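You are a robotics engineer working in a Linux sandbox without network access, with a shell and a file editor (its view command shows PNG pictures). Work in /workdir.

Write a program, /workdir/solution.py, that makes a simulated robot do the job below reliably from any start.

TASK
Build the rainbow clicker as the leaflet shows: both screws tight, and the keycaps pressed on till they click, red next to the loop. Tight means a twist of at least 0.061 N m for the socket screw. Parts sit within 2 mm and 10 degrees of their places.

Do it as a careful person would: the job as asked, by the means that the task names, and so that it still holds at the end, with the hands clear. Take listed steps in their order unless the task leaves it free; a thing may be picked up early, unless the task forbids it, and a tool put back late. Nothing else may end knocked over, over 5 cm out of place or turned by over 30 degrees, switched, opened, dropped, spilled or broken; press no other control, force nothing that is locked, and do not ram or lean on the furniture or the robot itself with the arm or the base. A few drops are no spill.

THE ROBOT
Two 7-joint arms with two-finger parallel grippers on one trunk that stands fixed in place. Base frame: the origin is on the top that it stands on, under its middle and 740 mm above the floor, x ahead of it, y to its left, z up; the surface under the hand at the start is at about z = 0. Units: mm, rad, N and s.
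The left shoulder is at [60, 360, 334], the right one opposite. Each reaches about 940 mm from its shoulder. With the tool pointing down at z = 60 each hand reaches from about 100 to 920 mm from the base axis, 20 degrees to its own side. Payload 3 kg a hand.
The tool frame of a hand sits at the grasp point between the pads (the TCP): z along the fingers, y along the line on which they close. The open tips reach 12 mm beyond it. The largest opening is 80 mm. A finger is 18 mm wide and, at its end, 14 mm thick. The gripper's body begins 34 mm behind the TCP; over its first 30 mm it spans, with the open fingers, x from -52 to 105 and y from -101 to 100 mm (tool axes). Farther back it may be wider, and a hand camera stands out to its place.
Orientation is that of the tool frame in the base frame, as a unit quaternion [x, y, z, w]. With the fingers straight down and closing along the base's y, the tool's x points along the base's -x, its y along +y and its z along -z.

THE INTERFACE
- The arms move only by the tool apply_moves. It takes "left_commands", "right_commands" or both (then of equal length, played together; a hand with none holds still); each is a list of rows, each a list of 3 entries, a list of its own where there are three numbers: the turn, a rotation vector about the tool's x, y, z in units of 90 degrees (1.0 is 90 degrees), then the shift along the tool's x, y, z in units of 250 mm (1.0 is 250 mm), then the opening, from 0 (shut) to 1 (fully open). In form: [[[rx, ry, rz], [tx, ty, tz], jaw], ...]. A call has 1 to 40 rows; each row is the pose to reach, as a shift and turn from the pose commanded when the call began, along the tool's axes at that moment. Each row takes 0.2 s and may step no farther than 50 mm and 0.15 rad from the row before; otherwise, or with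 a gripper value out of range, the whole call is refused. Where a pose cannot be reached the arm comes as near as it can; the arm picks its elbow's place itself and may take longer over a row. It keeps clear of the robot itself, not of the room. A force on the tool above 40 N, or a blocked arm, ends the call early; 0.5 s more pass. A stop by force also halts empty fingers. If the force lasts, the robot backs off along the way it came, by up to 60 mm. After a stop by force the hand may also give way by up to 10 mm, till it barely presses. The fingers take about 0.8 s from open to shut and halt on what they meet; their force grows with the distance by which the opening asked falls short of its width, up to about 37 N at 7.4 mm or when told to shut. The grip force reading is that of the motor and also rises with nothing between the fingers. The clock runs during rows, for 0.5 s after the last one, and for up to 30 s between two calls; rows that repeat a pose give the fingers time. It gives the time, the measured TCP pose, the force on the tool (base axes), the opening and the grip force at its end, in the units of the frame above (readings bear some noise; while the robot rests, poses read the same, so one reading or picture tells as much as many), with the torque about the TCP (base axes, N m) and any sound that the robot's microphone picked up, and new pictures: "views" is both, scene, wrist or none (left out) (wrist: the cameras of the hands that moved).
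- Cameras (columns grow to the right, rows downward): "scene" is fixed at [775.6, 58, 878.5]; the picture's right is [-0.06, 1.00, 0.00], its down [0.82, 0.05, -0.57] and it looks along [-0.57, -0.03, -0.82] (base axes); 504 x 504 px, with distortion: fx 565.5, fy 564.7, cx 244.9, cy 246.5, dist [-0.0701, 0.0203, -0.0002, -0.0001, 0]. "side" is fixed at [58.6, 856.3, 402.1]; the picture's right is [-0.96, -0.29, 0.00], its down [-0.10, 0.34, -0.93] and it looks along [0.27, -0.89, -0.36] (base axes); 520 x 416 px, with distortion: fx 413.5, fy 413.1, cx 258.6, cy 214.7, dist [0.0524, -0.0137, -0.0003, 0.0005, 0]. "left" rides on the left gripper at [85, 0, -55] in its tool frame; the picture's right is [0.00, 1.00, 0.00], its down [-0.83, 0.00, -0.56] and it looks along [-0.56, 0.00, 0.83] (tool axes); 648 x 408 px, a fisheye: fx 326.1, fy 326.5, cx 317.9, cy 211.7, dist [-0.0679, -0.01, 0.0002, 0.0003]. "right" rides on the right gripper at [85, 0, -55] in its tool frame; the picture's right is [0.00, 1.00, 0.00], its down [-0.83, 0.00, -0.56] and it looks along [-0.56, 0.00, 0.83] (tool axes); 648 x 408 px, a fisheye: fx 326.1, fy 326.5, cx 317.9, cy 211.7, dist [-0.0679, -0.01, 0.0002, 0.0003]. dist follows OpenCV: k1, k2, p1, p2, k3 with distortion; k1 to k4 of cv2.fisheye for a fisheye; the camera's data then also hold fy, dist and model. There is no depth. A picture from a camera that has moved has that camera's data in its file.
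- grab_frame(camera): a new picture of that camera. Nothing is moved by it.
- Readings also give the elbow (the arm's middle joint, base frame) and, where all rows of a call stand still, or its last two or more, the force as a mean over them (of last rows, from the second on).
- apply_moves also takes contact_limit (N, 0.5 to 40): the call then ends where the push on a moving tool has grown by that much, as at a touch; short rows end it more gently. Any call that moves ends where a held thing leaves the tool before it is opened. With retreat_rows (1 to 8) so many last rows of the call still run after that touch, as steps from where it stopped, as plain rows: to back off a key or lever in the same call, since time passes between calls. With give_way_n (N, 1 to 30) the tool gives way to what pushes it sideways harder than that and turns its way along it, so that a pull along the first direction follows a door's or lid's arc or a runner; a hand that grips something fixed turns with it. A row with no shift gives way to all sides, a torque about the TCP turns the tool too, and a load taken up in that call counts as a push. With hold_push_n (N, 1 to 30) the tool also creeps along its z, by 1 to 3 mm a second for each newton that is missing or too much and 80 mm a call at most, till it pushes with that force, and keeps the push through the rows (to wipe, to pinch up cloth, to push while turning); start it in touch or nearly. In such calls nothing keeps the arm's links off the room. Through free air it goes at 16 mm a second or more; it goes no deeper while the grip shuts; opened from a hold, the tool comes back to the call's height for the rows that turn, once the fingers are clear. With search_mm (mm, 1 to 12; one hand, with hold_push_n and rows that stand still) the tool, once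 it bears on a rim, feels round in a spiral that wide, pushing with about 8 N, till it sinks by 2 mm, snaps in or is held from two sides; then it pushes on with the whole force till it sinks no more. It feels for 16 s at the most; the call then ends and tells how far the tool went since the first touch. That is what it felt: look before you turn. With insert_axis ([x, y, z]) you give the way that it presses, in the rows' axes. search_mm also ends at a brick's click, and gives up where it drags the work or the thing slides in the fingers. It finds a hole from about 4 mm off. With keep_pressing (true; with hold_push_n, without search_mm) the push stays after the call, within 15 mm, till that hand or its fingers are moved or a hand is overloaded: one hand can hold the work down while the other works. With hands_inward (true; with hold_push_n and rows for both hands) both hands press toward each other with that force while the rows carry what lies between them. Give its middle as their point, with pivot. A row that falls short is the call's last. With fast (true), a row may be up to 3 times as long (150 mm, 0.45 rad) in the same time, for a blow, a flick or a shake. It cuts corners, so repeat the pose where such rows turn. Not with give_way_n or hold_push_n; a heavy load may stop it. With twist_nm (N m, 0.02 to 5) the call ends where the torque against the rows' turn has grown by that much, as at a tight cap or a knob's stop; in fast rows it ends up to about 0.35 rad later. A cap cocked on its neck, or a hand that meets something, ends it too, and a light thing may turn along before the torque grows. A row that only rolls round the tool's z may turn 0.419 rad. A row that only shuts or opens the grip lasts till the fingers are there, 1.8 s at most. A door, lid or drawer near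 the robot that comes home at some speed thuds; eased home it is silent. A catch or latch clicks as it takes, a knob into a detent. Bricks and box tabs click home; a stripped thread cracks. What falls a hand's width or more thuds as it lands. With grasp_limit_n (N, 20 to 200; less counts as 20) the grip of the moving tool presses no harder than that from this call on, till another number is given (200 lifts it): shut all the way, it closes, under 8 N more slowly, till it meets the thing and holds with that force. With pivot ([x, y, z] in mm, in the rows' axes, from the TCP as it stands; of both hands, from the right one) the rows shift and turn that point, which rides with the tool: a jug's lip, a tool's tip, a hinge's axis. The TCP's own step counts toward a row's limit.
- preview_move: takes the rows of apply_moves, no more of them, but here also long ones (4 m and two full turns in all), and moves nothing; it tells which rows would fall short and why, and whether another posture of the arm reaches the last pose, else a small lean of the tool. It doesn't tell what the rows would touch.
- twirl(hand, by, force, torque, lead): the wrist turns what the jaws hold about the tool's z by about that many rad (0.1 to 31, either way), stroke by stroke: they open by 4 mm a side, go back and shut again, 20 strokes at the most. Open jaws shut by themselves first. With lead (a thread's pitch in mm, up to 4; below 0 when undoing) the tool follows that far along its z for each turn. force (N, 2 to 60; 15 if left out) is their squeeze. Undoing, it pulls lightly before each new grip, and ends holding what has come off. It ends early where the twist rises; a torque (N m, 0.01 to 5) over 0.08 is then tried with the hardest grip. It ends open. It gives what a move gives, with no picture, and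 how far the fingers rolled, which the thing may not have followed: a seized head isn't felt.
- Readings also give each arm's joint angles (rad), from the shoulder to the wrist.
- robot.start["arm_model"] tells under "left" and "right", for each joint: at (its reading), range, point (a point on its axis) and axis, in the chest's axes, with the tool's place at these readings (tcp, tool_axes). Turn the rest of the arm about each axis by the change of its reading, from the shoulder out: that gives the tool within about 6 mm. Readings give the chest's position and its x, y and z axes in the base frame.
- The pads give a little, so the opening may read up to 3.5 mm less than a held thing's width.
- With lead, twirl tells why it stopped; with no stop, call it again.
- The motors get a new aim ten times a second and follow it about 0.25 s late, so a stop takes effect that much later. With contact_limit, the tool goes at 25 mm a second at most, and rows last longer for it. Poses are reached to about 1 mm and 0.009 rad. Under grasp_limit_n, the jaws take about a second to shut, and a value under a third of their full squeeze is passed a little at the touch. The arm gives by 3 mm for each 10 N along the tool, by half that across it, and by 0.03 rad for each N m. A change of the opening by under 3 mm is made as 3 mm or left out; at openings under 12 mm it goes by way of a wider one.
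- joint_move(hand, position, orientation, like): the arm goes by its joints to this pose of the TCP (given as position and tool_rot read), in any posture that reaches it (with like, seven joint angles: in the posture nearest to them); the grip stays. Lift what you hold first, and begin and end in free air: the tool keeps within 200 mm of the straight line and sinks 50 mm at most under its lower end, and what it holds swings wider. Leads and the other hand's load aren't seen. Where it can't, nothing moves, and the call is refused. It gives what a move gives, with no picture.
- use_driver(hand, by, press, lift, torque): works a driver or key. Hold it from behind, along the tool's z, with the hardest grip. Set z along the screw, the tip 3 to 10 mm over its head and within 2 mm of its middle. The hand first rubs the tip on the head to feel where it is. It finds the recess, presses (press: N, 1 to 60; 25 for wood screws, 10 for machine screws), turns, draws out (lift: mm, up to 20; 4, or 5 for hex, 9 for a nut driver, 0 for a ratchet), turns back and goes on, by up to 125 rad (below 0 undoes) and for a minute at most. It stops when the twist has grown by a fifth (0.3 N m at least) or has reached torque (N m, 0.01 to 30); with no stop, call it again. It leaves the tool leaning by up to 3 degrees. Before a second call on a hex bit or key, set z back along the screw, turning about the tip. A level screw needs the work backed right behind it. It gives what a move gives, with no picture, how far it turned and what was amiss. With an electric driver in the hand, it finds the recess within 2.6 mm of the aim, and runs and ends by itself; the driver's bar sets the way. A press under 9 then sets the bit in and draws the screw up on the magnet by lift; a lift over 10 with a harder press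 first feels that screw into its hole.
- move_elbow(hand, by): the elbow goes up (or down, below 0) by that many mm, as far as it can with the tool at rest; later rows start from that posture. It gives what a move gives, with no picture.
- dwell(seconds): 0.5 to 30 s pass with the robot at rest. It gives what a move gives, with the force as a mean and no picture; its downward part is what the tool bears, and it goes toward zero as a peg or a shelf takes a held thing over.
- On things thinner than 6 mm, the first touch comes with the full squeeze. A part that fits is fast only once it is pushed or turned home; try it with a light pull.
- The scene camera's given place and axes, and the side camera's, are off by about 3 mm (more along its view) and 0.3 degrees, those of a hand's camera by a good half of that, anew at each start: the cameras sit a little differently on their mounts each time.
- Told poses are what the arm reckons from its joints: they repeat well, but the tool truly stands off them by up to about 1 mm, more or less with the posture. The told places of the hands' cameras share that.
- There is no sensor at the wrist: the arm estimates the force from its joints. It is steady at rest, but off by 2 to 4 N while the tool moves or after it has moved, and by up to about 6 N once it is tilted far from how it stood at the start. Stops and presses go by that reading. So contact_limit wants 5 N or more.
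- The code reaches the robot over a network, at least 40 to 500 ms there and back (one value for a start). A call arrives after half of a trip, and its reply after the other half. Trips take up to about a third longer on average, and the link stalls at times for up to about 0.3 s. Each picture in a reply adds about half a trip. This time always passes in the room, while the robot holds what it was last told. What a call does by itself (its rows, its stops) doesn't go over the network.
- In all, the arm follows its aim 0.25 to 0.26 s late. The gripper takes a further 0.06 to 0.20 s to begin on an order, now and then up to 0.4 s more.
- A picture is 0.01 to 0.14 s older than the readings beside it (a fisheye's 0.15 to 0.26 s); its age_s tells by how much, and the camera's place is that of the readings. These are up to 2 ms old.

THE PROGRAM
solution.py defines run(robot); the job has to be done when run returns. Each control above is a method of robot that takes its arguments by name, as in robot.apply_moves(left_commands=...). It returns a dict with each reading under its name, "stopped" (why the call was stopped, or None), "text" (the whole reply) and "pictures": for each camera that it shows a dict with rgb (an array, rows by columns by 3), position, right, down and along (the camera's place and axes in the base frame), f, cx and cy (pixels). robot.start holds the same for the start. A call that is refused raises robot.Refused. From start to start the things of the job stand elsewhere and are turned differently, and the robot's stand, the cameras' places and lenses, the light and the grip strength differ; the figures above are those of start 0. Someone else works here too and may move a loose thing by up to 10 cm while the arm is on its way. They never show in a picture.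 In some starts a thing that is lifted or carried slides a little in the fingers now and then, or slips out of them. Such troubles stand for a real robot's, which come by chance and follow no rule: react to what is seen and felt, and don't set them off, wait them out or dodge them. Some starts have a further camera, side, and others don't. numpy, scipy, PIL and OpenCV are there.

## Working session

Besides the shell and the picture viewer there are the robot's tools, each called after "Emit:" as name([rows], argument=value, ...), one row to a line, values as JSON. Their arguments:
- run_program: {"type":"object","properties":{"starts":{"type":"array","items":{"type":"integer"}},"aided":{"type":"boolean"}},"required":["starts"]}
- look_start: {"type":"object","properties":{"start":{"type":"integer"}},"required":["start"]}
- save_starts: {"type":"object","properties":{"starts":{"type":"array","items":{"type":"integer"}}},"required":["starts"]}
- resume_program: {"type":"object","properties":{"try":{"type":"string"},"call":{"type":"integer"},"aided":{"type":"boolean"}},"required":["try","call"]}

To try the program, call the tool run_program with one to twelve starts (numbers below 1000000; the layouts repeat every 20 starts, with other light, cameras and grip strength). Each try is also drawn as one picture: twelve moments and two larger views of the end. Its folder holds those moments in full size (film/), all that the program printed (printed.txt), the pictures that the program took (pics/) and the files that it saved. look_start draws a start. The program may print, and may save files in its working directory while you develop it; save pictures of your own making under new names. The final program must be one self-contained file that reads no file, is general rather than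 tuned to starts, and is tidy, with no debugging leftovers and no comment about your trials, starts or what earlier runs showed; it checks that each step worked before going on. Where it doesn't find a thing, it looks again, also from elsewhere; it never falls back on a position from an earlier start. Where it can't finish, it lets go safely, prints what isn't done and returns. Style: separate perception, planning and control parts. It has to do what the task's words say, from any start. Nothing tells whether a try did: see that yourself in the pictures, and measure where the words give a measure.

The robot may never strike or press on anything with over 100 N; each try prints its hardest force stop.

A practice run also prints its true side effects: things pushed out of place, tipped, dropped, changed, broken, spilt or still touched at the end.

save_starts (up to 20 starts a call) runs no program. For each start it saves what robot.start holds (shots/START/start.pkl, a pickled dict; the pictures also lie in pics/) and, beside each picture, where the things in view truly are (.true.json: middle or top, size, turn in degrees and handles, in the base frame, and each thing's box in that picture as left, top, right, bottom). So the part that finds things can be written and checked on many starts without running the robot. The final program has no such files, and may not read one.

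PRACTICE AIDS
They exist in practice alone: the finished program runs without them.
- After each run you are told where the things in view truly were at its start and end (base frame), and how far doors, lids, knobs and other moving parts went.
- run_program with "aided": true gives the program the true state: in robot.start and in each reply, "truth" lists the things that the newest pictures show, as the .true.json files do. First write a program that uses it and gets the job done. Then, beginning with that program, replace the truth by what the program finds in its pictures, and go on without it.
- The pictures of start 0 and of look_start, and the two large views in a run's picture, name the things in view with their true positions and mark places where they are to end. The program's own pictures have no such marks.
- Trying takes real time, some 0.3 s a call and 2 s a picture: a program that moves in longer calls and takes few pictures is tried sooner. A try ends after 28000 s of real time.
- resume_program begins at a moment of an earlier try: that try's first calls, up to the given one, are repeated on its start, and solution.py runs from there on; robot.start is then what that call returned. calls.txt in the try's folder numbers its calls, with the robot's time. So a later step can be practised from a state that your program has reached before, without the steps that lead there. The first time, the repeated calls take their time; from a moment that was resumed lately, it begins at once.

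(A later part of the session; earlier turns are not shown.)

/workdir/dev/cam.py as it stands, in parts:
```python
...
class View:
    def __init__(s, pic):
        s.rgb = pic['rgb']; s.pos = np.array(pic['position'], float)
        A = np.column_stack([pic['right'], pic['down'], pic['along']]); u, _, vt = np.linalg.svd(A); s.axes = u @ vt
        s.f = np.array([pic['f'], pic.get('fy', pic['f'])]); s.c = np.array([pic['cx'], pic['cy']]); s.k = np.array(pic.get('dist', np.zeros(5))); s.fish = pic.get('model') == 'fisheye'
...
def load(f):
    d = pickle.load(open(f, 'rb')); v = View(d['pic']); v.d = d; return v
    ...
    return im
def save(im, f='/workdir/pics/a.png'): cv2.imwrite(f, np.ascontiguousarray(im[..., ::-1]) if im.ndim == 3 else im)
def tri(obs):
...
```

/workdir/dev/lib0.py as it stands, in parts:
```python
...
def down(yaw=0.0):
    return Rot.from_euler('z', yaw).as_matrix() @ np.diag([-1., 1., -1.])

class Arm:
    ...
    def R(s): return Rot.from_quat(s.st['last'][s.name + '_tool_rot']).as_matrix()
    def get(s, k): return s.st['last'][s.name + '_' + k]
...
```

```bash
mkdir -p /workdir/src; cd /workdir; cat > src/0_geometry.py <<'E'
"""Builds the rainbow clicker: six switches, the top plate, two screws and six keycaps.

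The file has five parts: geometry, perception, planning, control and the job itself.
Lengths are in mm and angles in rad. A part's own frame has its z along its axis, pointing up when
the part is built in. The kit's frame lies on the mat under the middle of the case, with x along
the case and y toward the top plate's rest.
"""
import itertools
from functools import cached_property

import cv2
import numpy as np
from scipy.spatial.transform import Rotation

# ======================================================================================
# Geometry
# ======================================================================================

DEG = np.pi / 180
UP = np.array([0.0, 0.0, 1.0])
HANDS = ("left", "right")
norm = np.linalg.norm


def unit(vector):
    return vector / (norm(vector, axis=-1, keepdims=True) + 1e-12)


def cross(a, b):
    return a[..., [1, 2, 0]] * b[..., [2, 0, 1]] - a[..., [2, 0, 1]] * b[..., [1, 2, 0]]


def wrap(angle, period=2 * np.pi):
    return (angle + period / 2) % period - period / 2


def ramp(value, zero, one):
    return np.clip((value - zero) / (one - zero), 0, 1)


def lattice(*axes):
    """All combinations of the given coordinates, one point to a row."""
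    return np.stack(np.meshgrid(*axes, indexing="ij"), -1).reshape(-1, len(axes)).astype(float)


def turn(vector):
    """The rotation matrix of a rotation vector."""
    return cv2.Rodrigues(np.array(vector, float))[0]


def turn_vector(matrix):
    return Rotation.from_matrix(matrix).as_rotvec()


def swing(start, end):
    """The rotation vector of the least turn that takes one direction to another."""
    axis = cross(start, end)
    return unit(axis) * np.arctan2(norm(axis), start @ end)


def leaning(heading, tilt=0.0, spin=0.0):
    """Axes whose z leans from the vertical toward a heading."""
    return turn(UP * heading) @ turn([0, tilt, 0]) @ turn(UP * spin)


def tool_axes(yaw, tilt=0.0):
    """Axes of a hand pointing down. At yaw 0 its camera is on the robot's side; tilt raises it."""
    return turn(UP * yaw) @ np.diag([-1.0, 1.0, -1.0]) @ turn([0, tilt, 0])


class Pose:
    """A place p and axes R. Calling it takes points from its own frame to the outer one."""

    def __init__(self, p=(0, 0, 0), R=np.eye(3)):
        self.p, self.R = np.array(p, float), R

    def __call__(self, points):
        return np.asarray(points, float) @ self.R.T + self.p

    def __matmul__(self, other):
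        return Pose(self(other.p), self.R @ other.R)

    @property
    def inverse(self):
        return Pose(-self.p @ self.R, self.R.T)

    @property
    def tilt(self):
        return np.arccos(np.clip(self.R[2, 2], -1, 1))

    @property
    def yaw(self):
        return np.arctan2(self.R[1, 0], self.R[0, 0])

    def shifted(self, shift):
        return Pose(self.p + shift, self.R)

    def nudged(self, twist):
        """The pose after a shift and a turn (six numbers) along and about its own axes."""
        return self @ Pose(twist[:3], turn(twist[3:]))

    def twist_to(self, other):
        step = self.inverse @ other
        return np.r_[step.p, turn_vector(step.R)]

    def levelled(self):
        return Pose(self.p, leaning(self.yaw))


class Box:
    """A box between two corners in a frame, with room of `margin` kept all round it."""

    def __init__(self, frame, low, high, margin=0.0):
        self.pose = frame @ Pose(np.add(low, high) / 2)
        self.half = np.abs(np.subtract(high, low)) / 2
        self.margin = margin

    def moved(self, frame):
        return Box(frame @ self.pose, -self.half, self.half, self.margin)

    def points(self, count=2):
        return self.pose(lattice(*[np.linspace(-1, 1, count)] * 3) * self.half)

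    def distance(self, points):
        outside = np.maximum(np.abs(self.pose.inverse(points)) - self.half, 0)
        return norm(outside, axis=-1) - self.margin

    def hides(self, eye, points):
        """Whether the box lies on the lines of sight from the eye to the points."""
        start = self.pose.inverse(eye)
        way = self.pose.inverse(points) - start + 1e-9
        half = self.half + self.margin
        near, far = (-half - start) / way, (half - start) / way
        enter, leave = np.minimum(near, far).max(-1), np.maximum(near, far).min(-1)
        return (enter < leave) & (enter < 1) & (leave > 0)


def finger_boxes(tool, opening):
    boxes = []
    for side in (-1, 1):
        inner = side * opening / 2
        boxes += [Box(tool, (-9, inner, -8), (9, inner + side * 14, 11.8)),
                  Box(tool, (-10, inner + side * 5, -19), (10, inner + side * 21, -2)),
                  Box(tool, (-10.5, inner + side * 5, -33), (10.5, inner + side * 27, -13))]
    return boxes


def palm_box(tool):
    return Box(tool, (-19, -101, -62), (19, 101, -32), 1)


E
cat > src/1_perception.py <<'E'
# ======================================================================================
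# Perception: pictures
# ======================================================================================

CAP_COLOURS = ("red", "orange", "yellow", "green", "blue", "purple")
# Lowest and highest hue (degrees) and least saturation of each paint under white light.
PAINTS = {
    "red": (-20, 7, 0.3), "orange": (9, 24, 0.45), "yellow": (40, 66, 0.32),
    "green": (100, 148, 0.25), "blue": (200, 240, 0.3), "purple": (252, 305, 0.22),
    "teal": (158, 187, 0.25), "stem": (194, 226, 0.33), "wood": (24, 40, 0.24),
}
EDGE_DIRECTIONS = 8


class View:
    """One picture of a hand's fisheye camera."""

    def __init__(self, picture, hand, tool, opening):
        left, _, right = np.linalg.svd(np.column_stack([picture[k] for k in ("right", "down", "along")]))
        self.camera = self.told = Pose(picture["position"], left @ right)
        self.hand, self.tool = hand, tool
        self.rgb = picture["rgb"].astype(np.float32)
        self.focal = np.array([picture["f"], picture["fy"]])
        self.centre = np.array([picture["cx"], picture["cy"]])
        self.bend = np.r_[picture["dist"][::-1], 1.0]
        self.maps = {}
        self.clear = np.zeros(self.rgb.shape[:2], np.uint8)
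        cv2.circle(self.clear, [int(c) for c in self.centre], int(0.93 * picture["f"]), 1, -1)
        self.clear[:3] = self.clear[-3:] = 0
        self.cover(finger_boxes(tool, opening))
        rim = self.project(tool(lattice([21], np.linspace(-110, 110, 23), [-31])))
        cv2.fillPoly(self.clear, [np.int32(np.vstack([rim, rim[::-1] + [0, 300]]))], 0)

    def cover(self, boxes):
        """Rules out the pixels that these boxes take up."""
        for box in boxes:
            hull = cv2.convexHull(np.int32(np.round(self.project(box.points(3)))))
            cv2.fillConvexPoly(self.clear, hull, 0)

    def project(self, points):
        local = (np.asarray(points, float) - self.camera.p) @ self.camera.R
        radius = np.hypot(local[..., 0], local[..., 1]) + 1e-12
        angle = np.arctan2(radius, local[..., 2])
        scale = angle * np.polyval(self.bend, np.minimum(angle, 1.5) ** 2) / radius
        return local[..., :2] * scale[..., None] * self.focal + self.centre

    def rays(self, pixels):
        flat = (np.asarray(pixels, float) - self.centre) / self.focal
        angle = bent = norm(flat, axis=-1, keepdims=True) + 1e-12
        for _ in range(8):
            angle = bent / np.polyval(self.bend, angle ** 2)
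        return np.concatenate([flat / bent * np.sin(angle), np.cos(angle)], -1) @ self.camera.R.T

    def hit(self, pixels, height):
        rays = self.rays(pixels)
        return self.camera.p + rays * (height - self.camera.p[2]) / np.minimum(rays[..., 2:], -1e-3)

    def scale(self, point):
        """Pixels to the millimetre at a point."""
        return self.focal[0] / norm(point - self.camera.p)

    def sample(self, image, pixels):
        flat = np.float32(pixels).reshape(-1, 2)
        rows = np.resize(flat, (len(flat) // 1024 + 1, 1024, 2))
        values = cv2.remap(image, rows, None, cv2.INTER_LINEAR).reshape(-1, *image.shape[2:])
        return values[:len(flat)].reshape(np.shape(pixels)[:-1] + image.shape[2:])

    def read(self, image, points):
        return self.sample(image, self.project(points))

    def sees(self, points):
        return self.read(self.clear, points) > 0

    @cached_property
    def smooth(self):
        return cv2.GaussianBlur(self.rgb, (0, 0), 0.8)

    @cached_property
    def hsv(self):
        return cv2.cvtColor(self.smooth, cv2.COLOR_RGB2HSV)

    @cached_property
    def backdrop(self):
        """The picture with the small things taken out of it."""
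        return cv2.medianBlur(np.clip(self.rgb, 0, 255).astype(np.uint8), 81).astype(np.float32)

    def paint(self, name):
        """How surely each pixel shows a paint, from 0 to 1."""
        if name not in self.maps:
            hue, saturation, value = cv2.split(self.hsv)
            if name == "black":
                sure = ramp(value / (self.backdrop.max(2) + 1), 0.62, 0.38) * ramp(saturation, 0.6, 0.4)
            elif name in ("grey", "steel"):
                sure = ramp(saturation, 0.42, 0.22)
                if name == "grey":
                    sure = sure * (1 - self.paint("black"))
            else:
                low, high, least = PAINTS[name]
                beyond = np.abs(wrap(hue - (low + high) / 2, 360)) - (high - low) / 2
                sure = ramp(beyond, 2, -2) * ramp(saturation, least - 0.07, least + 0.07)
                sure = sure * ramp(saturation * value, 5, 11)
            self.maps[name] = np.float32(sure * self.clear)
        return self.maps[name]

    @cached_property
    def edges(self):
        """For each direction across an edge, how surely each pixel lies on such an edge."""
        light = cv2.GaussianBlur(self.smooth.mean(2), (0, 0), 4) + 25
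        dx, dy = (cv2.Sobel(self.smooth, -1, *order) / 8 / light[..., None] for order in ((1, 0), (0, 1)))
        angles = np.arange(EDGE_DIRECTIONS) * np.pi / EDGE_DIRECTIONS
        slope = np.array([norm(dx * np.float32(np.cos(a)) + dy * np.float32(np.sin(a)), axis=2) for a in angles])
        along = np.roll(slope, EDGE_DIRECTIONS // 2, 0)
        return np.float32((slope - along) / (slope + along + 0.07) * self.clear)


# ======================================================================================
# Perception: shapes and how they are fitted to pictures
# ======================================================================================

def ring(radius, z, sides=16, x=0.0):
    angles = np.arange(sides) * 2 * np.pi / sides
    return np.c_[x + radius * np.cos(angles), radius * np.sin(angles), np.full(sides, z)]


def oblong(length, width, z, corner=0.0, x=0.0):
    signs = np.array([(1, 1), (-1, 1), (-1, -1), (1, -1)])
    angles = (np.arange(4)[:, None] + (np.linspace(0, 1, 4) if corner else 0)) * np.pi / 2
    arcs = corner * np.stack([np.cos(angles), np.sin(angles)], -1)
    flat = ((signs * (np.array([length, width]) / 2 - corner))[:, None] + arcs).reshape(-1, 2)
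    return np.c_[flat + [x, 0], np.full(len(flat), z)]


def square(side, z, corner=0.0, x=0.0):
    return oblong(side, side, z, corner, x)


def walk(loop, pitch):
    """Evenly spaced points on a closed line, and its direction at each."""
    steps = np.roll(loop, -1, 0) - loop
    ends = np.cumsum(norm(steps, axis=1))
    at = np.arange(pitch / 2, ends[-1], pitch)
    index = np.searchsorted(ends, at)
    directions = unit(steps)[index]
    return loop[index] + steps[index] - directions * (ends[index] - at)[:, None], directions


def depth_inside(hull, pixels):
    """How far pixels lie within a convex polygon; below 0 outside."""
    steps = unit(np.roll(hull, -1, 0) - hull)
    inward = np.c_[-steps[:, 1], steps[:, 0]]
    return (pixels @ inward.T - (hull * inward).sum(1)).min(1)


class Shape:
    """Convex painted solids stacked along z, and lines that show on faces turned up."""

    def __init__(self, solids=(), marks=(), pitch=1.5):
        self.solids = [(paint, np.vstack(loops)) for paint, *loops in solids]
        self.marks = [np.vstack(x) for x in zip(*(walk(loop, pitch) for loop in marks))]
        self.pitch = pitch

    def hulls(self, view, pose):
        """Each solid's paint, outline in its own frame and outline in pixels, nearest first."""
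        eye = pose.inverse(view.camera.p)[2]
        hulls = []
        for paint, corners in sorted(self.solids, key=lambda s: max(s[1][0, 2] - eye, eye - s[1][-1, 2])):
            pixels = view.project(pose(corners))
            order = cv2.convexHull(np.float32(pixels), returnPoints=False)[:, 0]
            hulls.append((paint, corners[order], pixels[order]))
        return hulls

    def lines(self, view, pose, hulls):
        """The lines that show: paint within, own points, pixels and outward normals of each."""
        found = []
        for index, (paint, loop, _) in enumerate(hulls):
            points, directions = walk(loop, self.pitch)
            pixels = view.project(pose(points))
            shown = np.ones(len(points), bool)
            for other, (other_paint, _, hull) in enumerate(hulls):
                if other < index or (other > index and other_paint == paint):
                    shown &= depth_inside(hull, pixels) < 0.1
            found.append((paint, points[shown], directions[shown]))
        if self.marks and pose.inverse(view.camera.p)[2] > self.marks[0][:, 2].max():
            found.append((None, *self.marks))
        for paint, points, directions in found:
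            if len(points):
                pixels = view.project(pose(points))
                along = unit(view.project(pose(points + 0.1 * directions)) - pixels)
                yield paint, points, pixels, np.c_[along[:, 1], -along[:, 0]]

    def agreement(self, view, pose, shifts=np.zeros((1, 3))):
        """How well the picture bears out the shape at this pose, for each of some small shifts."""
        height, width = view.clear.shape
        moves = np.int32(np.round(view.project(pose.p + shifts) - view.project(pose.p))) @ [1, width]

        def total(image, pixels, layer=0):
            index = np.int32(np.round(pixels)) @ [1, width] + layer * height * width
            return image.ravel().take(index[:, None] + moves, mode="clip").sum(0, dtype=float)

        hulls = self.hulls(view, pose)
        edge = length = fill = area = 0
        for _, _, pixels, normals in self.lines(view, pose, hulls):
            layer = np.round(np.arctan2(normals[:, 1], normals[:, 0]) / np.pi * EDGE_DIRECTIONS)
            edge += total(view.edges, pixels, np.int32(layer) % EDGE_DIRECTIONS)
            length += 0.7 * total(view.clear, pixels) + 0.3 * len(pixels)
        if hulls:
            every = np.vstack([hull for _, _, hull in hulls])
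            step = self.pitch * view.scale(pose.p)
            grid = lattice(*[np.arange(low, high, step) for low, high in zip(every.min(0), every.max(0))])
            for paint, _, hull in hulls:
                within = depth_inside(hull, grid) > 0
                fill += total(view.paint(paint), grid[within]) - 0.6 * total(view.clear, grid[within])
                area += within.sum()
                grid = grid[~within]
        return edge / (length + 1e-9) + fill / (area + 1e-9)

    def misfit(self, view, pose, reach):
        """Finds the picture's edges within `reach` pixels of the shape's lines.

        Gives the matched points, the pixels that each moves per mm along the base's axes, the
        pixels that it has to move, and how many points were in sight.
        """
        steps = np.arange(-reach - 2, reach + 2.01, 0.5)
        terms, in_sight = [], 0
        for paint, points, pixels, normals in self.lines(view, pose, self.hulls(view, pose)):
            scan = pixels[:, None] + normals[:, None] * steps[:, None]
            aside = (normals[:, ::-1] * [1, -1])[:, None]
            colour = sum(view.sample(view.smooth, scan + k * aside) for k in (-1, 0, 1)) / 3
            slope = norm(colour[:, 4:-2] - colour[:, 2:-4], axis=2) / (colour.mean((1, 2))[:, None] + 25)
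            before, here, after = slope[:, :-2], slope[:, 1:-1], slope[:, 2:]
            merit = np.sqrt(here) * (here >= before) * (here >= after) * (here > 0.045)
            merit *= np.exp(-0.5 * (steps[4:-4] / reach) ** 2)
            if paint in PAINTS:
                sure = view.sample(view.paint(paint), scan)
                merit *= ramp(sure[:, :-8] - sure[:, 8:], 0.1, 0.7)
            elif paint == "black":
                merit *= colour[:, 5:-3].sum(2) > colour[:, 3:-5].sum(2)
            best = np.arange(len(points)), merit.argmax(1)
            peak = (before[best] - after[best]) / (before[best] - 2 * here[best] + after[best] - 1e-9)
            offset = steps[4:-4][best[1]] + 0.25 * np.clip(peak, -1, 1)
            shown = view.sample(view.clear, scan[:, 1:-1]).all(1)
            in_sight += shown.sum()
            world = pose(points)
            gain = ((view.project(world[:, None] + 0.1 * np.eye(3)) - pixels[:, None]) * normals[:, None]).sum(2)
            terms.append(np.c_[world, gain * 10, offset][shown & (merit[best] > 0)])
        terms = np.vstack(terms + [np.zeros((0, 7))])
        return terms[:, :3], terms[:, 3:6], terms[:, 6], in_sight


def twist_gains(frame, points, gains):
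    """How edge points move in a picture when a frame that carries them is nudged."""
    return np.c_[gains @ frame.R, cross(points - frame.p, gains) @ frame.R]


def robust_weights(offsets, reach):
    return 1 / (1 + (offsets / max(0.5, reach / 3)) ** 2)


def align(views, shape, pose, slack=(3, 3, 3, 0.3, 0.3, 0.3), reaches=(3, 3, 2, 2, 1.5), expected=None):
    """Draws a pose onto the edges in the views. `slack` is how far it is likely to be off."""
    expected = expected or pose
    stiffness = np.diag(1 / np.square(slack))
    for reach in reaches:
        matrix, pull = stiffness.copy(), stiffness @ pose.twist_to(expected)
        for view in views:
            points, gains, offsets, _ = shape.misfit(view, pose, reach)
            rows = twist_gains(pose, points, gains)
            weighted = rows.T * robust_weights(offsets, reach)
            matrix += weighted @ rows
            pull += weighted @ offsets
        pose = pose.nudged(np.linalg.solve(matrix, pull))
    return pose


def edge_share(views, shape, pose):
    """The share of the shape's lines in sight that lie on an edge of the picture."""
    misfits = [shape.misfit(view, pose, 2) for view in views]
    return sum((np.abs(m[2]) < 1).sum() for m in misfits) / max(8, sum(m[3] for m in misfits))


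def agreement(views, shape, pose, shifts=np.zeros((1, 3))):
    return np.mean([shape.agreement(view, pose, shifts) for view in views], 0)


def search(views, shape, poses, shifts, keep=1):
    """The best few of the poses, each moved by the shift that suits it best."""
    ranked = []
    for pose in poses:
        scores = agreement(views, shape, pose, shifts)
        ranked.append((scores.max(), pose.shifted(shifts[scores.argmax()])))
    return [pose for _, pose in sorted(ranked, key=lambda entry: -entry[0])[:keep]]


E
cat > src/2_scene.py <<'E'
# ======================================================================================
# Perception: the kit and what stands round it
# ======================================================================================

MAT_THICKNESS = 8.0
CASE_HEIGHT = 16.0
PLATE_REST = np.array([0.0, 90.0, 15.0])
PLATE_SEAT = 7.5
POCKETS = 26.0 * (np.arange(6) - 2.5)
SCREW_HOLES = (-94.0, 94.0)

PLATE = Shape([("teal", oblong(208, 38, -6, 5), oblong(208, 38, -0.6, 5), oblong(207, 37, 0, 4.5))],
              [square(14.6, 0, x=x) for x in POCKETS] + [ring(2.55, 0, x=x) for x in SCREW_HOLES], 2.5)
LOOP = Shape(marks=[ring(9, 0, x=-111), ring(4.5, 0, x=-111)])


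def case_shape(empty_pockets=POCKETS):
    return Shape(marks=[oblong(208, 38, 0, 5)] + [square(14.3, 0, x=x) for x in empty_pockets]
                 + [ring(2.3, 1.5, x=x) for x in SCREW_HOLES], pitch=2.5)


def consensus(views, paint, points):
    """How surely the views that see each point show the paint there, and how many see it."""
    count = sum(view.sees(points) for view in views)
    return sum(view.read(view.paint(paint), points) for view in views) / np.maximum(count, 1), count


def spot_plate(views, height):
    """The rough pose of the top plate, or None."""
    xs, ys = np.arange(0, 650, 2.0), np.arange(-550, 550, 2.0)
    sure, _ = consensus(views, "teal", lattice(xs, ys, [height]))
    mask = np.uint8(sure.reshape(len(xs), len(ys)).T > 0.45)
    mask = cv2.morphologyEx(mask, cv2.MORPH_CLOSE, np.ones((3, 3)))
    found = []
    for contour in cv2.findContours(mask, cv2.RETR_EXTERNAL, cv2.CHAIN_APPROX_SIMPLE)[0]:
        centre, (length, width), angle = cv2.minAreaRect(np.float32(contour * 2 + [xs[0], ys[0]]))
        if length < width:
            length, width, angle = width, length, angle + 90
        error = np.hypot(length - 208, 2 * (width - 38))
        found.append((error, Pose([*centre, height], leaning(angle * DEG % np.pi - np.pi))))
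    error, pose = min(found, key=lambda entry: entry[0], default=(np.inf, None))
    return pose if error < 40 else None


def calibrate(views, shapes, poses):
    """Fits level things and the cameras' mounts to all views together.

    Gives the things' poses and, for each hand, the twist from its camera's told pose to the true one.
    """
    mount_at = {hand: 6 * (len(shapes) + index) for index, hand in enumerate(HANDS)}
    first_view = 6 * (len(shapes) + len(HANDS))
    slack = np.r_[np.tile([50, 50, 50, 1e-5, 1e-5, 1], len(shapes)),
                  np.tile([0.8] * 3 + [0.005] * 3, len(HANDS)),
                  np.tile([0.4] * 3 + [0.0005] * 3, len(views))]
    expected = np.zeros(len(slack))
    for view in views:
        expected[mount_at[view.hand]:][:3] = view.told.inverse(view.tool(CAMERA_PLACE))
    state = expected.copy()
    for reach in (5, 4, 3, 3, 2, 2, 1.5, 1.5):
        matrix, pull = np.diag(1 / slack ** 2), (expected - state) / slack ** 2
        for number, view in enumerate(views):
            mount, sway = mount_at[view.hand], first_view + 6 * number
            view.camera = view.told.nudged(state[mount:][:6] + state[sway:][:6])
            for index, shape in enumerate(shapes):
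                pose = poses[index].nudged(state[6 * index:][:6])
                points, gains, offsets, _ = shape.misfit(view, pose, reach)
                rows = np.zeros((len(offsets), len(state)))
                rows[:, 6 * index:6 * index + 6] = twist_gains(pose, points, gains)
                rows[:, mount:mount + 6] = rows[:, sway:sway + 6] = -twist_gains(view.camera, points, gains)
                weighted = rows.T * robust_weights(offsets, reach)
                matrix += weighted @ rows
                pull += weighted @ offsets
        state += np.linalg.solve(matrix, pull)
    return ([pose.nudged(state[6 * index:][:6]) for index, pose in enumerate(poses)],
            {hand: state[at:at + 6] for hand, at in mount_at.items()})


def white_balance(views, kit):
    """The gains that make the mat grey in these views."""
    points = kit(lattice(np.arange(-250, 251, 20), [-40, 35, 50, 160], [0]))
    colours = np.vstack([view.read(view.rgb, points)[view.sees(points)] for view in views])
    colours = colours[colours.max(1) <= max(245, np.percentile(colours.max(1), 20))] + 1
    return np.float32(1 / np.median(colours / colours.mean(1, keepdims=True), 0))


LEAFLET_WIDTH, LEAFLET_HEIGHT, LEAFLET_LEAN = 420.0, 305.0, 30 * DEG


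def find_leaflet(views, kit):
    """The frame at the middle of the leaflet's foot, with z up along the sheet."""
    def border(inset):
        side = LEAFLET_WIDTH / 2 - inset
        return np.vstack([lattice([0], np.linspace(-200, 200, 21), [inset]),
                          lattice([0], [-side, side], np.linspace(10, 130, 7))])

    def contrast(trial):
        axes = np.array([leaning(yaw, LEAFLET_LEAN) for yaw in trial[:, 2]])
        places = np.c_[trial[:, :2], np.full(len(trial), kit.p[2] - MAT_THICKNESS)]
        outer, inner = (consensus(views, "wood", border(s * gap) @ axes.transpose(0, 2, 1) + places[:, None])
                        for s in (-1, 1))
        return ((outer[0] - inner[0]) * (outer[1] > 0) * (inner[1] > 0)).mean(1)

    best = np.r_[kit([0, 270, 0])[:2], 0]
    for gap, counts, steps in ((10, (10, 10, 5), (10, 20, 0.07)), (4, (4, 6, 4), (3, 4, 0.015))):
        trials = best + lattice(*[np.arange(-n, n + 1) * step for n, step in zip(counts, steps)])
        best = trials[contrast(trials).argmax()]
    return Pose([*best[:2], kit.p[2] - MAT_THICKNESS], leaning(best[2], LEAFLET_LEAN))


def find_cloths(views, kit):
    """Boxes round the cloths that lie beside the mat."""
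    table = kit.p[2] - MAT_THICKNESS
    xs, ys, zs = np.arange(0, 700, 8.0), np.arange(-750, 750, 8.0), table + np.arange(10, 100, 10.0)
    sure, count = consensus(views, "yellow", lattice(xs, ys, zs))
    filled = ((sure > 0.7) & (count >= 2)).reshape(len(xs), len(ys), len(zs))
    mask = cv2.morphologyEx(np.uint8(filled[:, :, 1:3].any(2).T), cv2.MORPH_OPEN, np.ones((3, 3)))
    boxes = []
    for contour in cv2.findContours(mask, cv2.RETR_EXTERNAL, cv2.CHAIN_APPROX_SIMPLE)[0]:
        if cv2.contourArea(contour) > 40:
            within = cv2.drawContours(np.zeros_like(mask), [contour], 0, 1, -1).T > 0
            top = zs[filled[within].mean(0) > 0.15].max() + 5
            centre, size, angle = cv2.minAreaRect(np.float32(contour * 8 + [xs[0], ys[0]]))
            half = np.array(size) / 2
            boxes.append(Box(Pose([*centre, 0], leaning(angle * DEG)), [*-half, table], [*half, top], 3))
    return boxes


E
sed -i 's/^HANDS = ("left", "right")/HANDS = ("left", "right")\nCAMERA_PLACE = np.array([85.0, 0.0, -55.0])/' src/0_geometry.py
cat > dev/dv.py <<'E'
import glob,pickle,sys,time
exec(compile(''.join(open(f).read() for f in sorted(glob.glob('/workdir/src/*.py'))),'sol','exec'))
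np.set_printoptions(precision=2,suppress=True,linewidth=170)
def old(f):
    d=pickle.load(open(f,'rb'));v=View(d['pic'],d['hand'],Pose(d['p'],d['R']),d['width']);v.d=d;return v
def save(im,f='/workdir/pics/a.png'): im=np.clip(im,0,255).astype(np.uint8);cv2.imwrite(f,np.ascontiguousarray(im[...,::-1]) if im.ndim==3 else im)
def mont(ims,c):
    ims=list(ims)+[ims[0]*0]*(-len(ims)%c);save(np.vstack([np.hstack(ims[i:i+c]) for i in range(0,len(ims),c)]))
def drawbox(im,v,b,col=(255,0,0)):
    P=b.points()
    for i in range(8):
        for k in (1,2,4):
            if not i&k: cv2.polylines(im,[np.int32(v.project(np.linspace(P[i],P[i|k],12)))],False,col)
def crop(v,c,items=(),r=18,n=240,text='',gain=True):
    uv=v.project(c);h=r*v.scale(c);k=n/(2*h);M=np.float32([[k,0,n/2-k*uv[0]],[0,k,n/2-k*uv[1]]])
    im=cv2.warpAffine(v.rgb,M,(n,n),flags=cv2.INTER_CUBIC)
    if gain: im=im*min(3,200/np.percentile(im,97))
    im=np.clip(im,0,255).astype(np.uint8)
    for sh,p in items:
        for _,_,px,_ in sh.lines(v,p,sh.hulls(v,p)):
            for q in px: cv2.circle(im,tuple(np.int32(np.round((q-uv)*k+n/2))),1,(255,0,255),-1)
    cv2.putText(im,text,(2,12),0,.42,(255,255,0));return im
E
cat > dev/t_survey.py <<'E'
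exec(open('dev/dv.py').read())
ims=[]
for d in sorted(glob.glob('runs/013_start*')):
    t0=time.time();V=[old(f'{d}/sv{k}.pkl') for k in range(6)]
    T={t['name']:t for v in V for t in v.d['truth']}
    p=spot_plate(V,16)
    p=search(V,PLATE,[p],lattice(*[np.arange(-4,5,1.)]*2,np.arange(-8,9,2.)))[0]
    (p,c),m=calibrate(V,[PLATE,case_shape()],[p,p@Pose([0,-90,1])])
    kit=p@Pose(-PLATE_REST)
    g={h:white_balance([v for v in V if v.hand==h],kit) for h in HANDS}
    V=[old(f'{d}/sv{k}.pkl') for k in range(6)]
    for v in V: v.rgb*=g[v.hand];v.camera=v.told.nudged(m[v.hand])
    L=find_leaflet(V,kit);C=find_cloths(V,kit)
    lt=T.get('clicker leaflet')
    print(d[14:],p.p-T['top plate']['centre'],kit.inverse(c.p),round(p.yaw/DEG-c.yaw/DEG,2),'leaf',lt and (L.levelled().inverse(lt['centre']),round(L.yaw/DEG-90-lt['yaw'],1)),[np.round(b.half*2) for b in C],round(time.time()-t0,1))
    for v in (V[2],V[3]):
        im=v.rgb*(.5+.5*v.clear[...,None]).astype(np.float32)
        for b in C+[Box(L,(0,-210,0),(1,210,305))]: drawbox(im,v,b)
        ims.append(cv2.resize(im,None,fx=.7,fy=.7,interpolation=cv2.INTER_AREA))
mont(ims[:16],4)
E
python dev/t_survey.py
```

```text
0 [ 0.36 -0.37  1.27] [ 0.01 -0.16 16.19] -0.0 leaf None [array([178., 152.,  95.]), array([184., 152.,  95.])] 1.1
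1 [ 0.32 -0.71  2.71] [ 0.03 -0.26 16.32] -0.02 leaf (array([ 93.83,  -0.  , 132.29]), np.float64(-0.0)) [array([226., 141.,  95.]), array([176., 224.,  95.])] 1.0
10 [ 0.29 -0.9   2.56] [ 0.11 -0.11 16.23] -0.01 leaf (array([ 94.16,  -0.1 , 133.44]), np.float64(-0.3)) [array([190., 153.,  95.]), array([193., 189.,  95.])] 0.9
12 [-0.15 -1.35  2.03] [-0.04 -0.12 16.25] 0.02 leaf (array([ 95.55,   1.19, 133.97]), np.float64(0.0)) [array([190., 136.,  95.]), array([192., 216.,  95.])] 1.0
13 [-1.62 -1.66  1.25] [ 0.05 -0.18 16.26] -0.01 leaf (array([ 96.67,   0.82, 134.75]), np.float64(0.7)) [array([214., 147.,  95.]), array([104.,  56.,  75.])] 0.9
16 [-1.   -1.82  1.72] [ 0.14 -0.14 16.21] -0.02 leaf None [array([201., 122.,  95.]), array([184., 200.,  95.])] 1.0
18 [ 0.47 -0.12  1.67] [ 0.06 -0.11 15.87] -0.01 leaf (array([ 93.  ,   2.25, 134.33]), np.float64(0.2)) [array([184., 168.,  95.]), array([209., 197.,  95.])] 1.1
19 [ 0.05 -1.05  1.85] [ 0.08 -0.17 15.81] -0.01 leaf (array([ 94.58,   0.65, 133.15]), np.float64(0.3)) [array([221., 141.,  95.]), array([184., 224.,  95.])] 1.1
2 [0.96 0.09 3.78] [ 0.03 -0.17 15.93] 0.01 leaf (array([ 94.72,  -0.52, 132.22]), np.float64(-0.8)) [array([213., 135.,  95.]), array([176., 160.,  85.])] 1.0
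5 [-1.33 -1.32  2.72] [-0.03 -0.07 16.23] 0.04 leaf None [array([184., 152.,  95.]), array([192., 216.,  95.])] 1.0
7 [-0.85 -0.89  2.03] [ 0.1  -0.21 15.95] -0.01 leaf (array([ 96.33,   3.98, 133.97]), np.float64(-0.3)) [array([217., 142.,  95.]), array([184., 216.,  95.])] 1.0
8 [-0.95 -1.46  2.3 ] [ 0.19 -0.09 16.46] -0.03 leaf None [array([168., 168.,  95.]), array([184., 208.,  95.])] 1.0
```

View /workdir/pics/a.png

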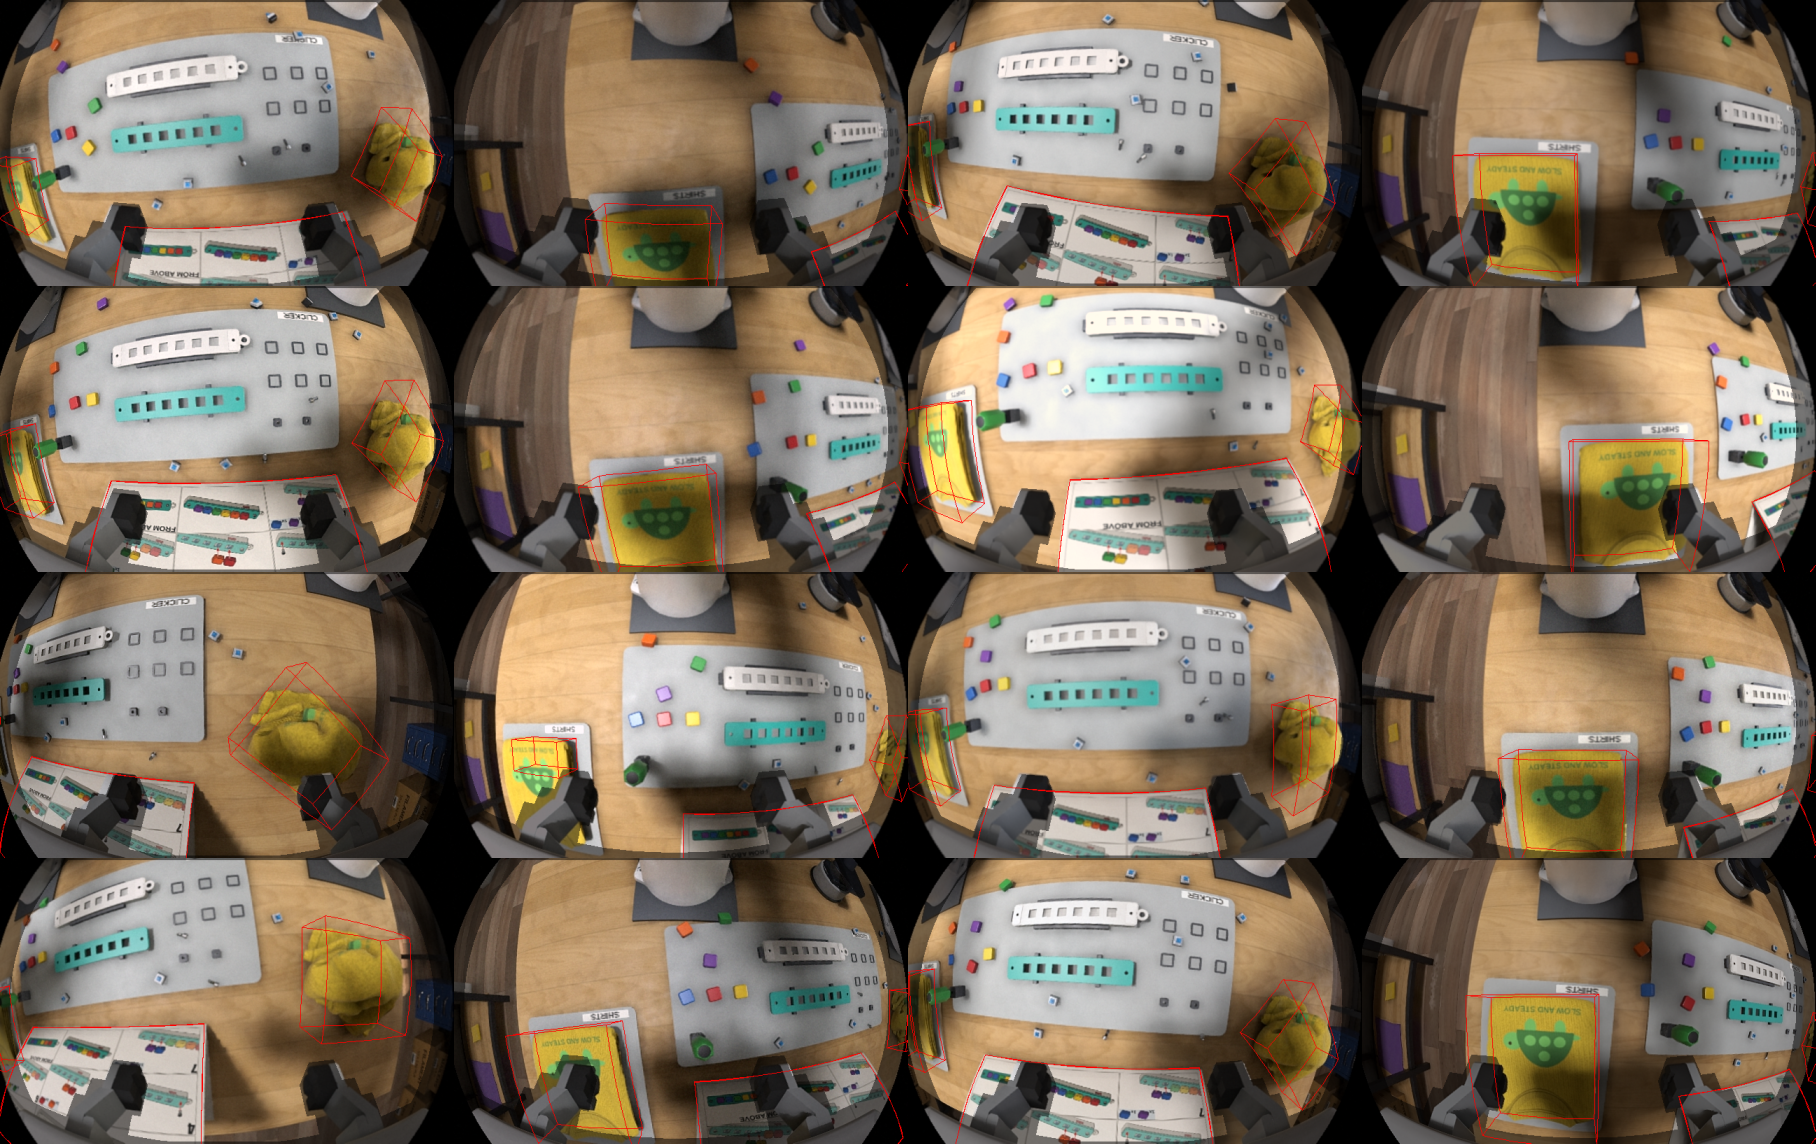

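```bash
cd /workdir; cat > /tmp/t.py <<'E'
exec(open('dev/dv.py').read())
def kitof(V):
    p=spot_plate(V,16)
    p=search(V,PLATE,[p],lattice(*[np.arange(-4,5,1.)]*2,np.arange(-8,9,2.)))[0]
    (p,c),m=calibrate(V,[PLATE,case_shape()],[p,p@Pose([0,-90,1])]);return p@Pose(-PLATE_REST),c,m
us,vs=np.arange(-290,290,1/3),np.arange(-70,190,1/3)
def ortho(V,kit,z):
    P=kit(lattice(us,vs,[z]));o=[]
    for v in V:
        uv=v.project(P);c=v.sample(v.rgb,uv);c[v.sample(v.clear,uv)==0]=np.nan;o.append(c)
    return np.nanmean(o,0).reshape(len(us),len(vs),3).transpose(1,0,2)
V=[old(f'runs/005_start0/cal{k:02d}.pkl') for k in range(22)]
kit,c,m=kitof(V);print(kit.p,kit.inverse(c.p),{h:V[0 if h=='left' else 11].tool.inverse(V[0 if h=='left' else 11].told.nudged(x).p) for h,x in m.items()})
a=ortho(V[::2],kit,4)
b=0
for d in sorted(glob.glob('runs/013_start*')):
    V=[old(f'{d}/sv{k}.pkl') for k in range(6)];k,_,_=kitof(V);b=b+ortho(V,k,4)/12
def g(im):
    im=np.ascontiguousarray(np.nan_to_num(im))
    for u in range(-280,290,20):
        for v in range(-60,190,20): cv2.circle(im,((u+290)*3,(v+70)*3),3 if u%100==0 and v%100==0 else 1,(255,0,0),-1)
    return im
save(np.vstack([g(a),g(b)]))
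E
python /tmp/t.py 2>/dev/null
```

```text
[271.85  28.48   7.41] [ 0.11 -0.14 15.98] {'left': array([ 85.54,   0.25, -55.63]), 'right': array([ 85.93,   0.21, -54.32])}
```

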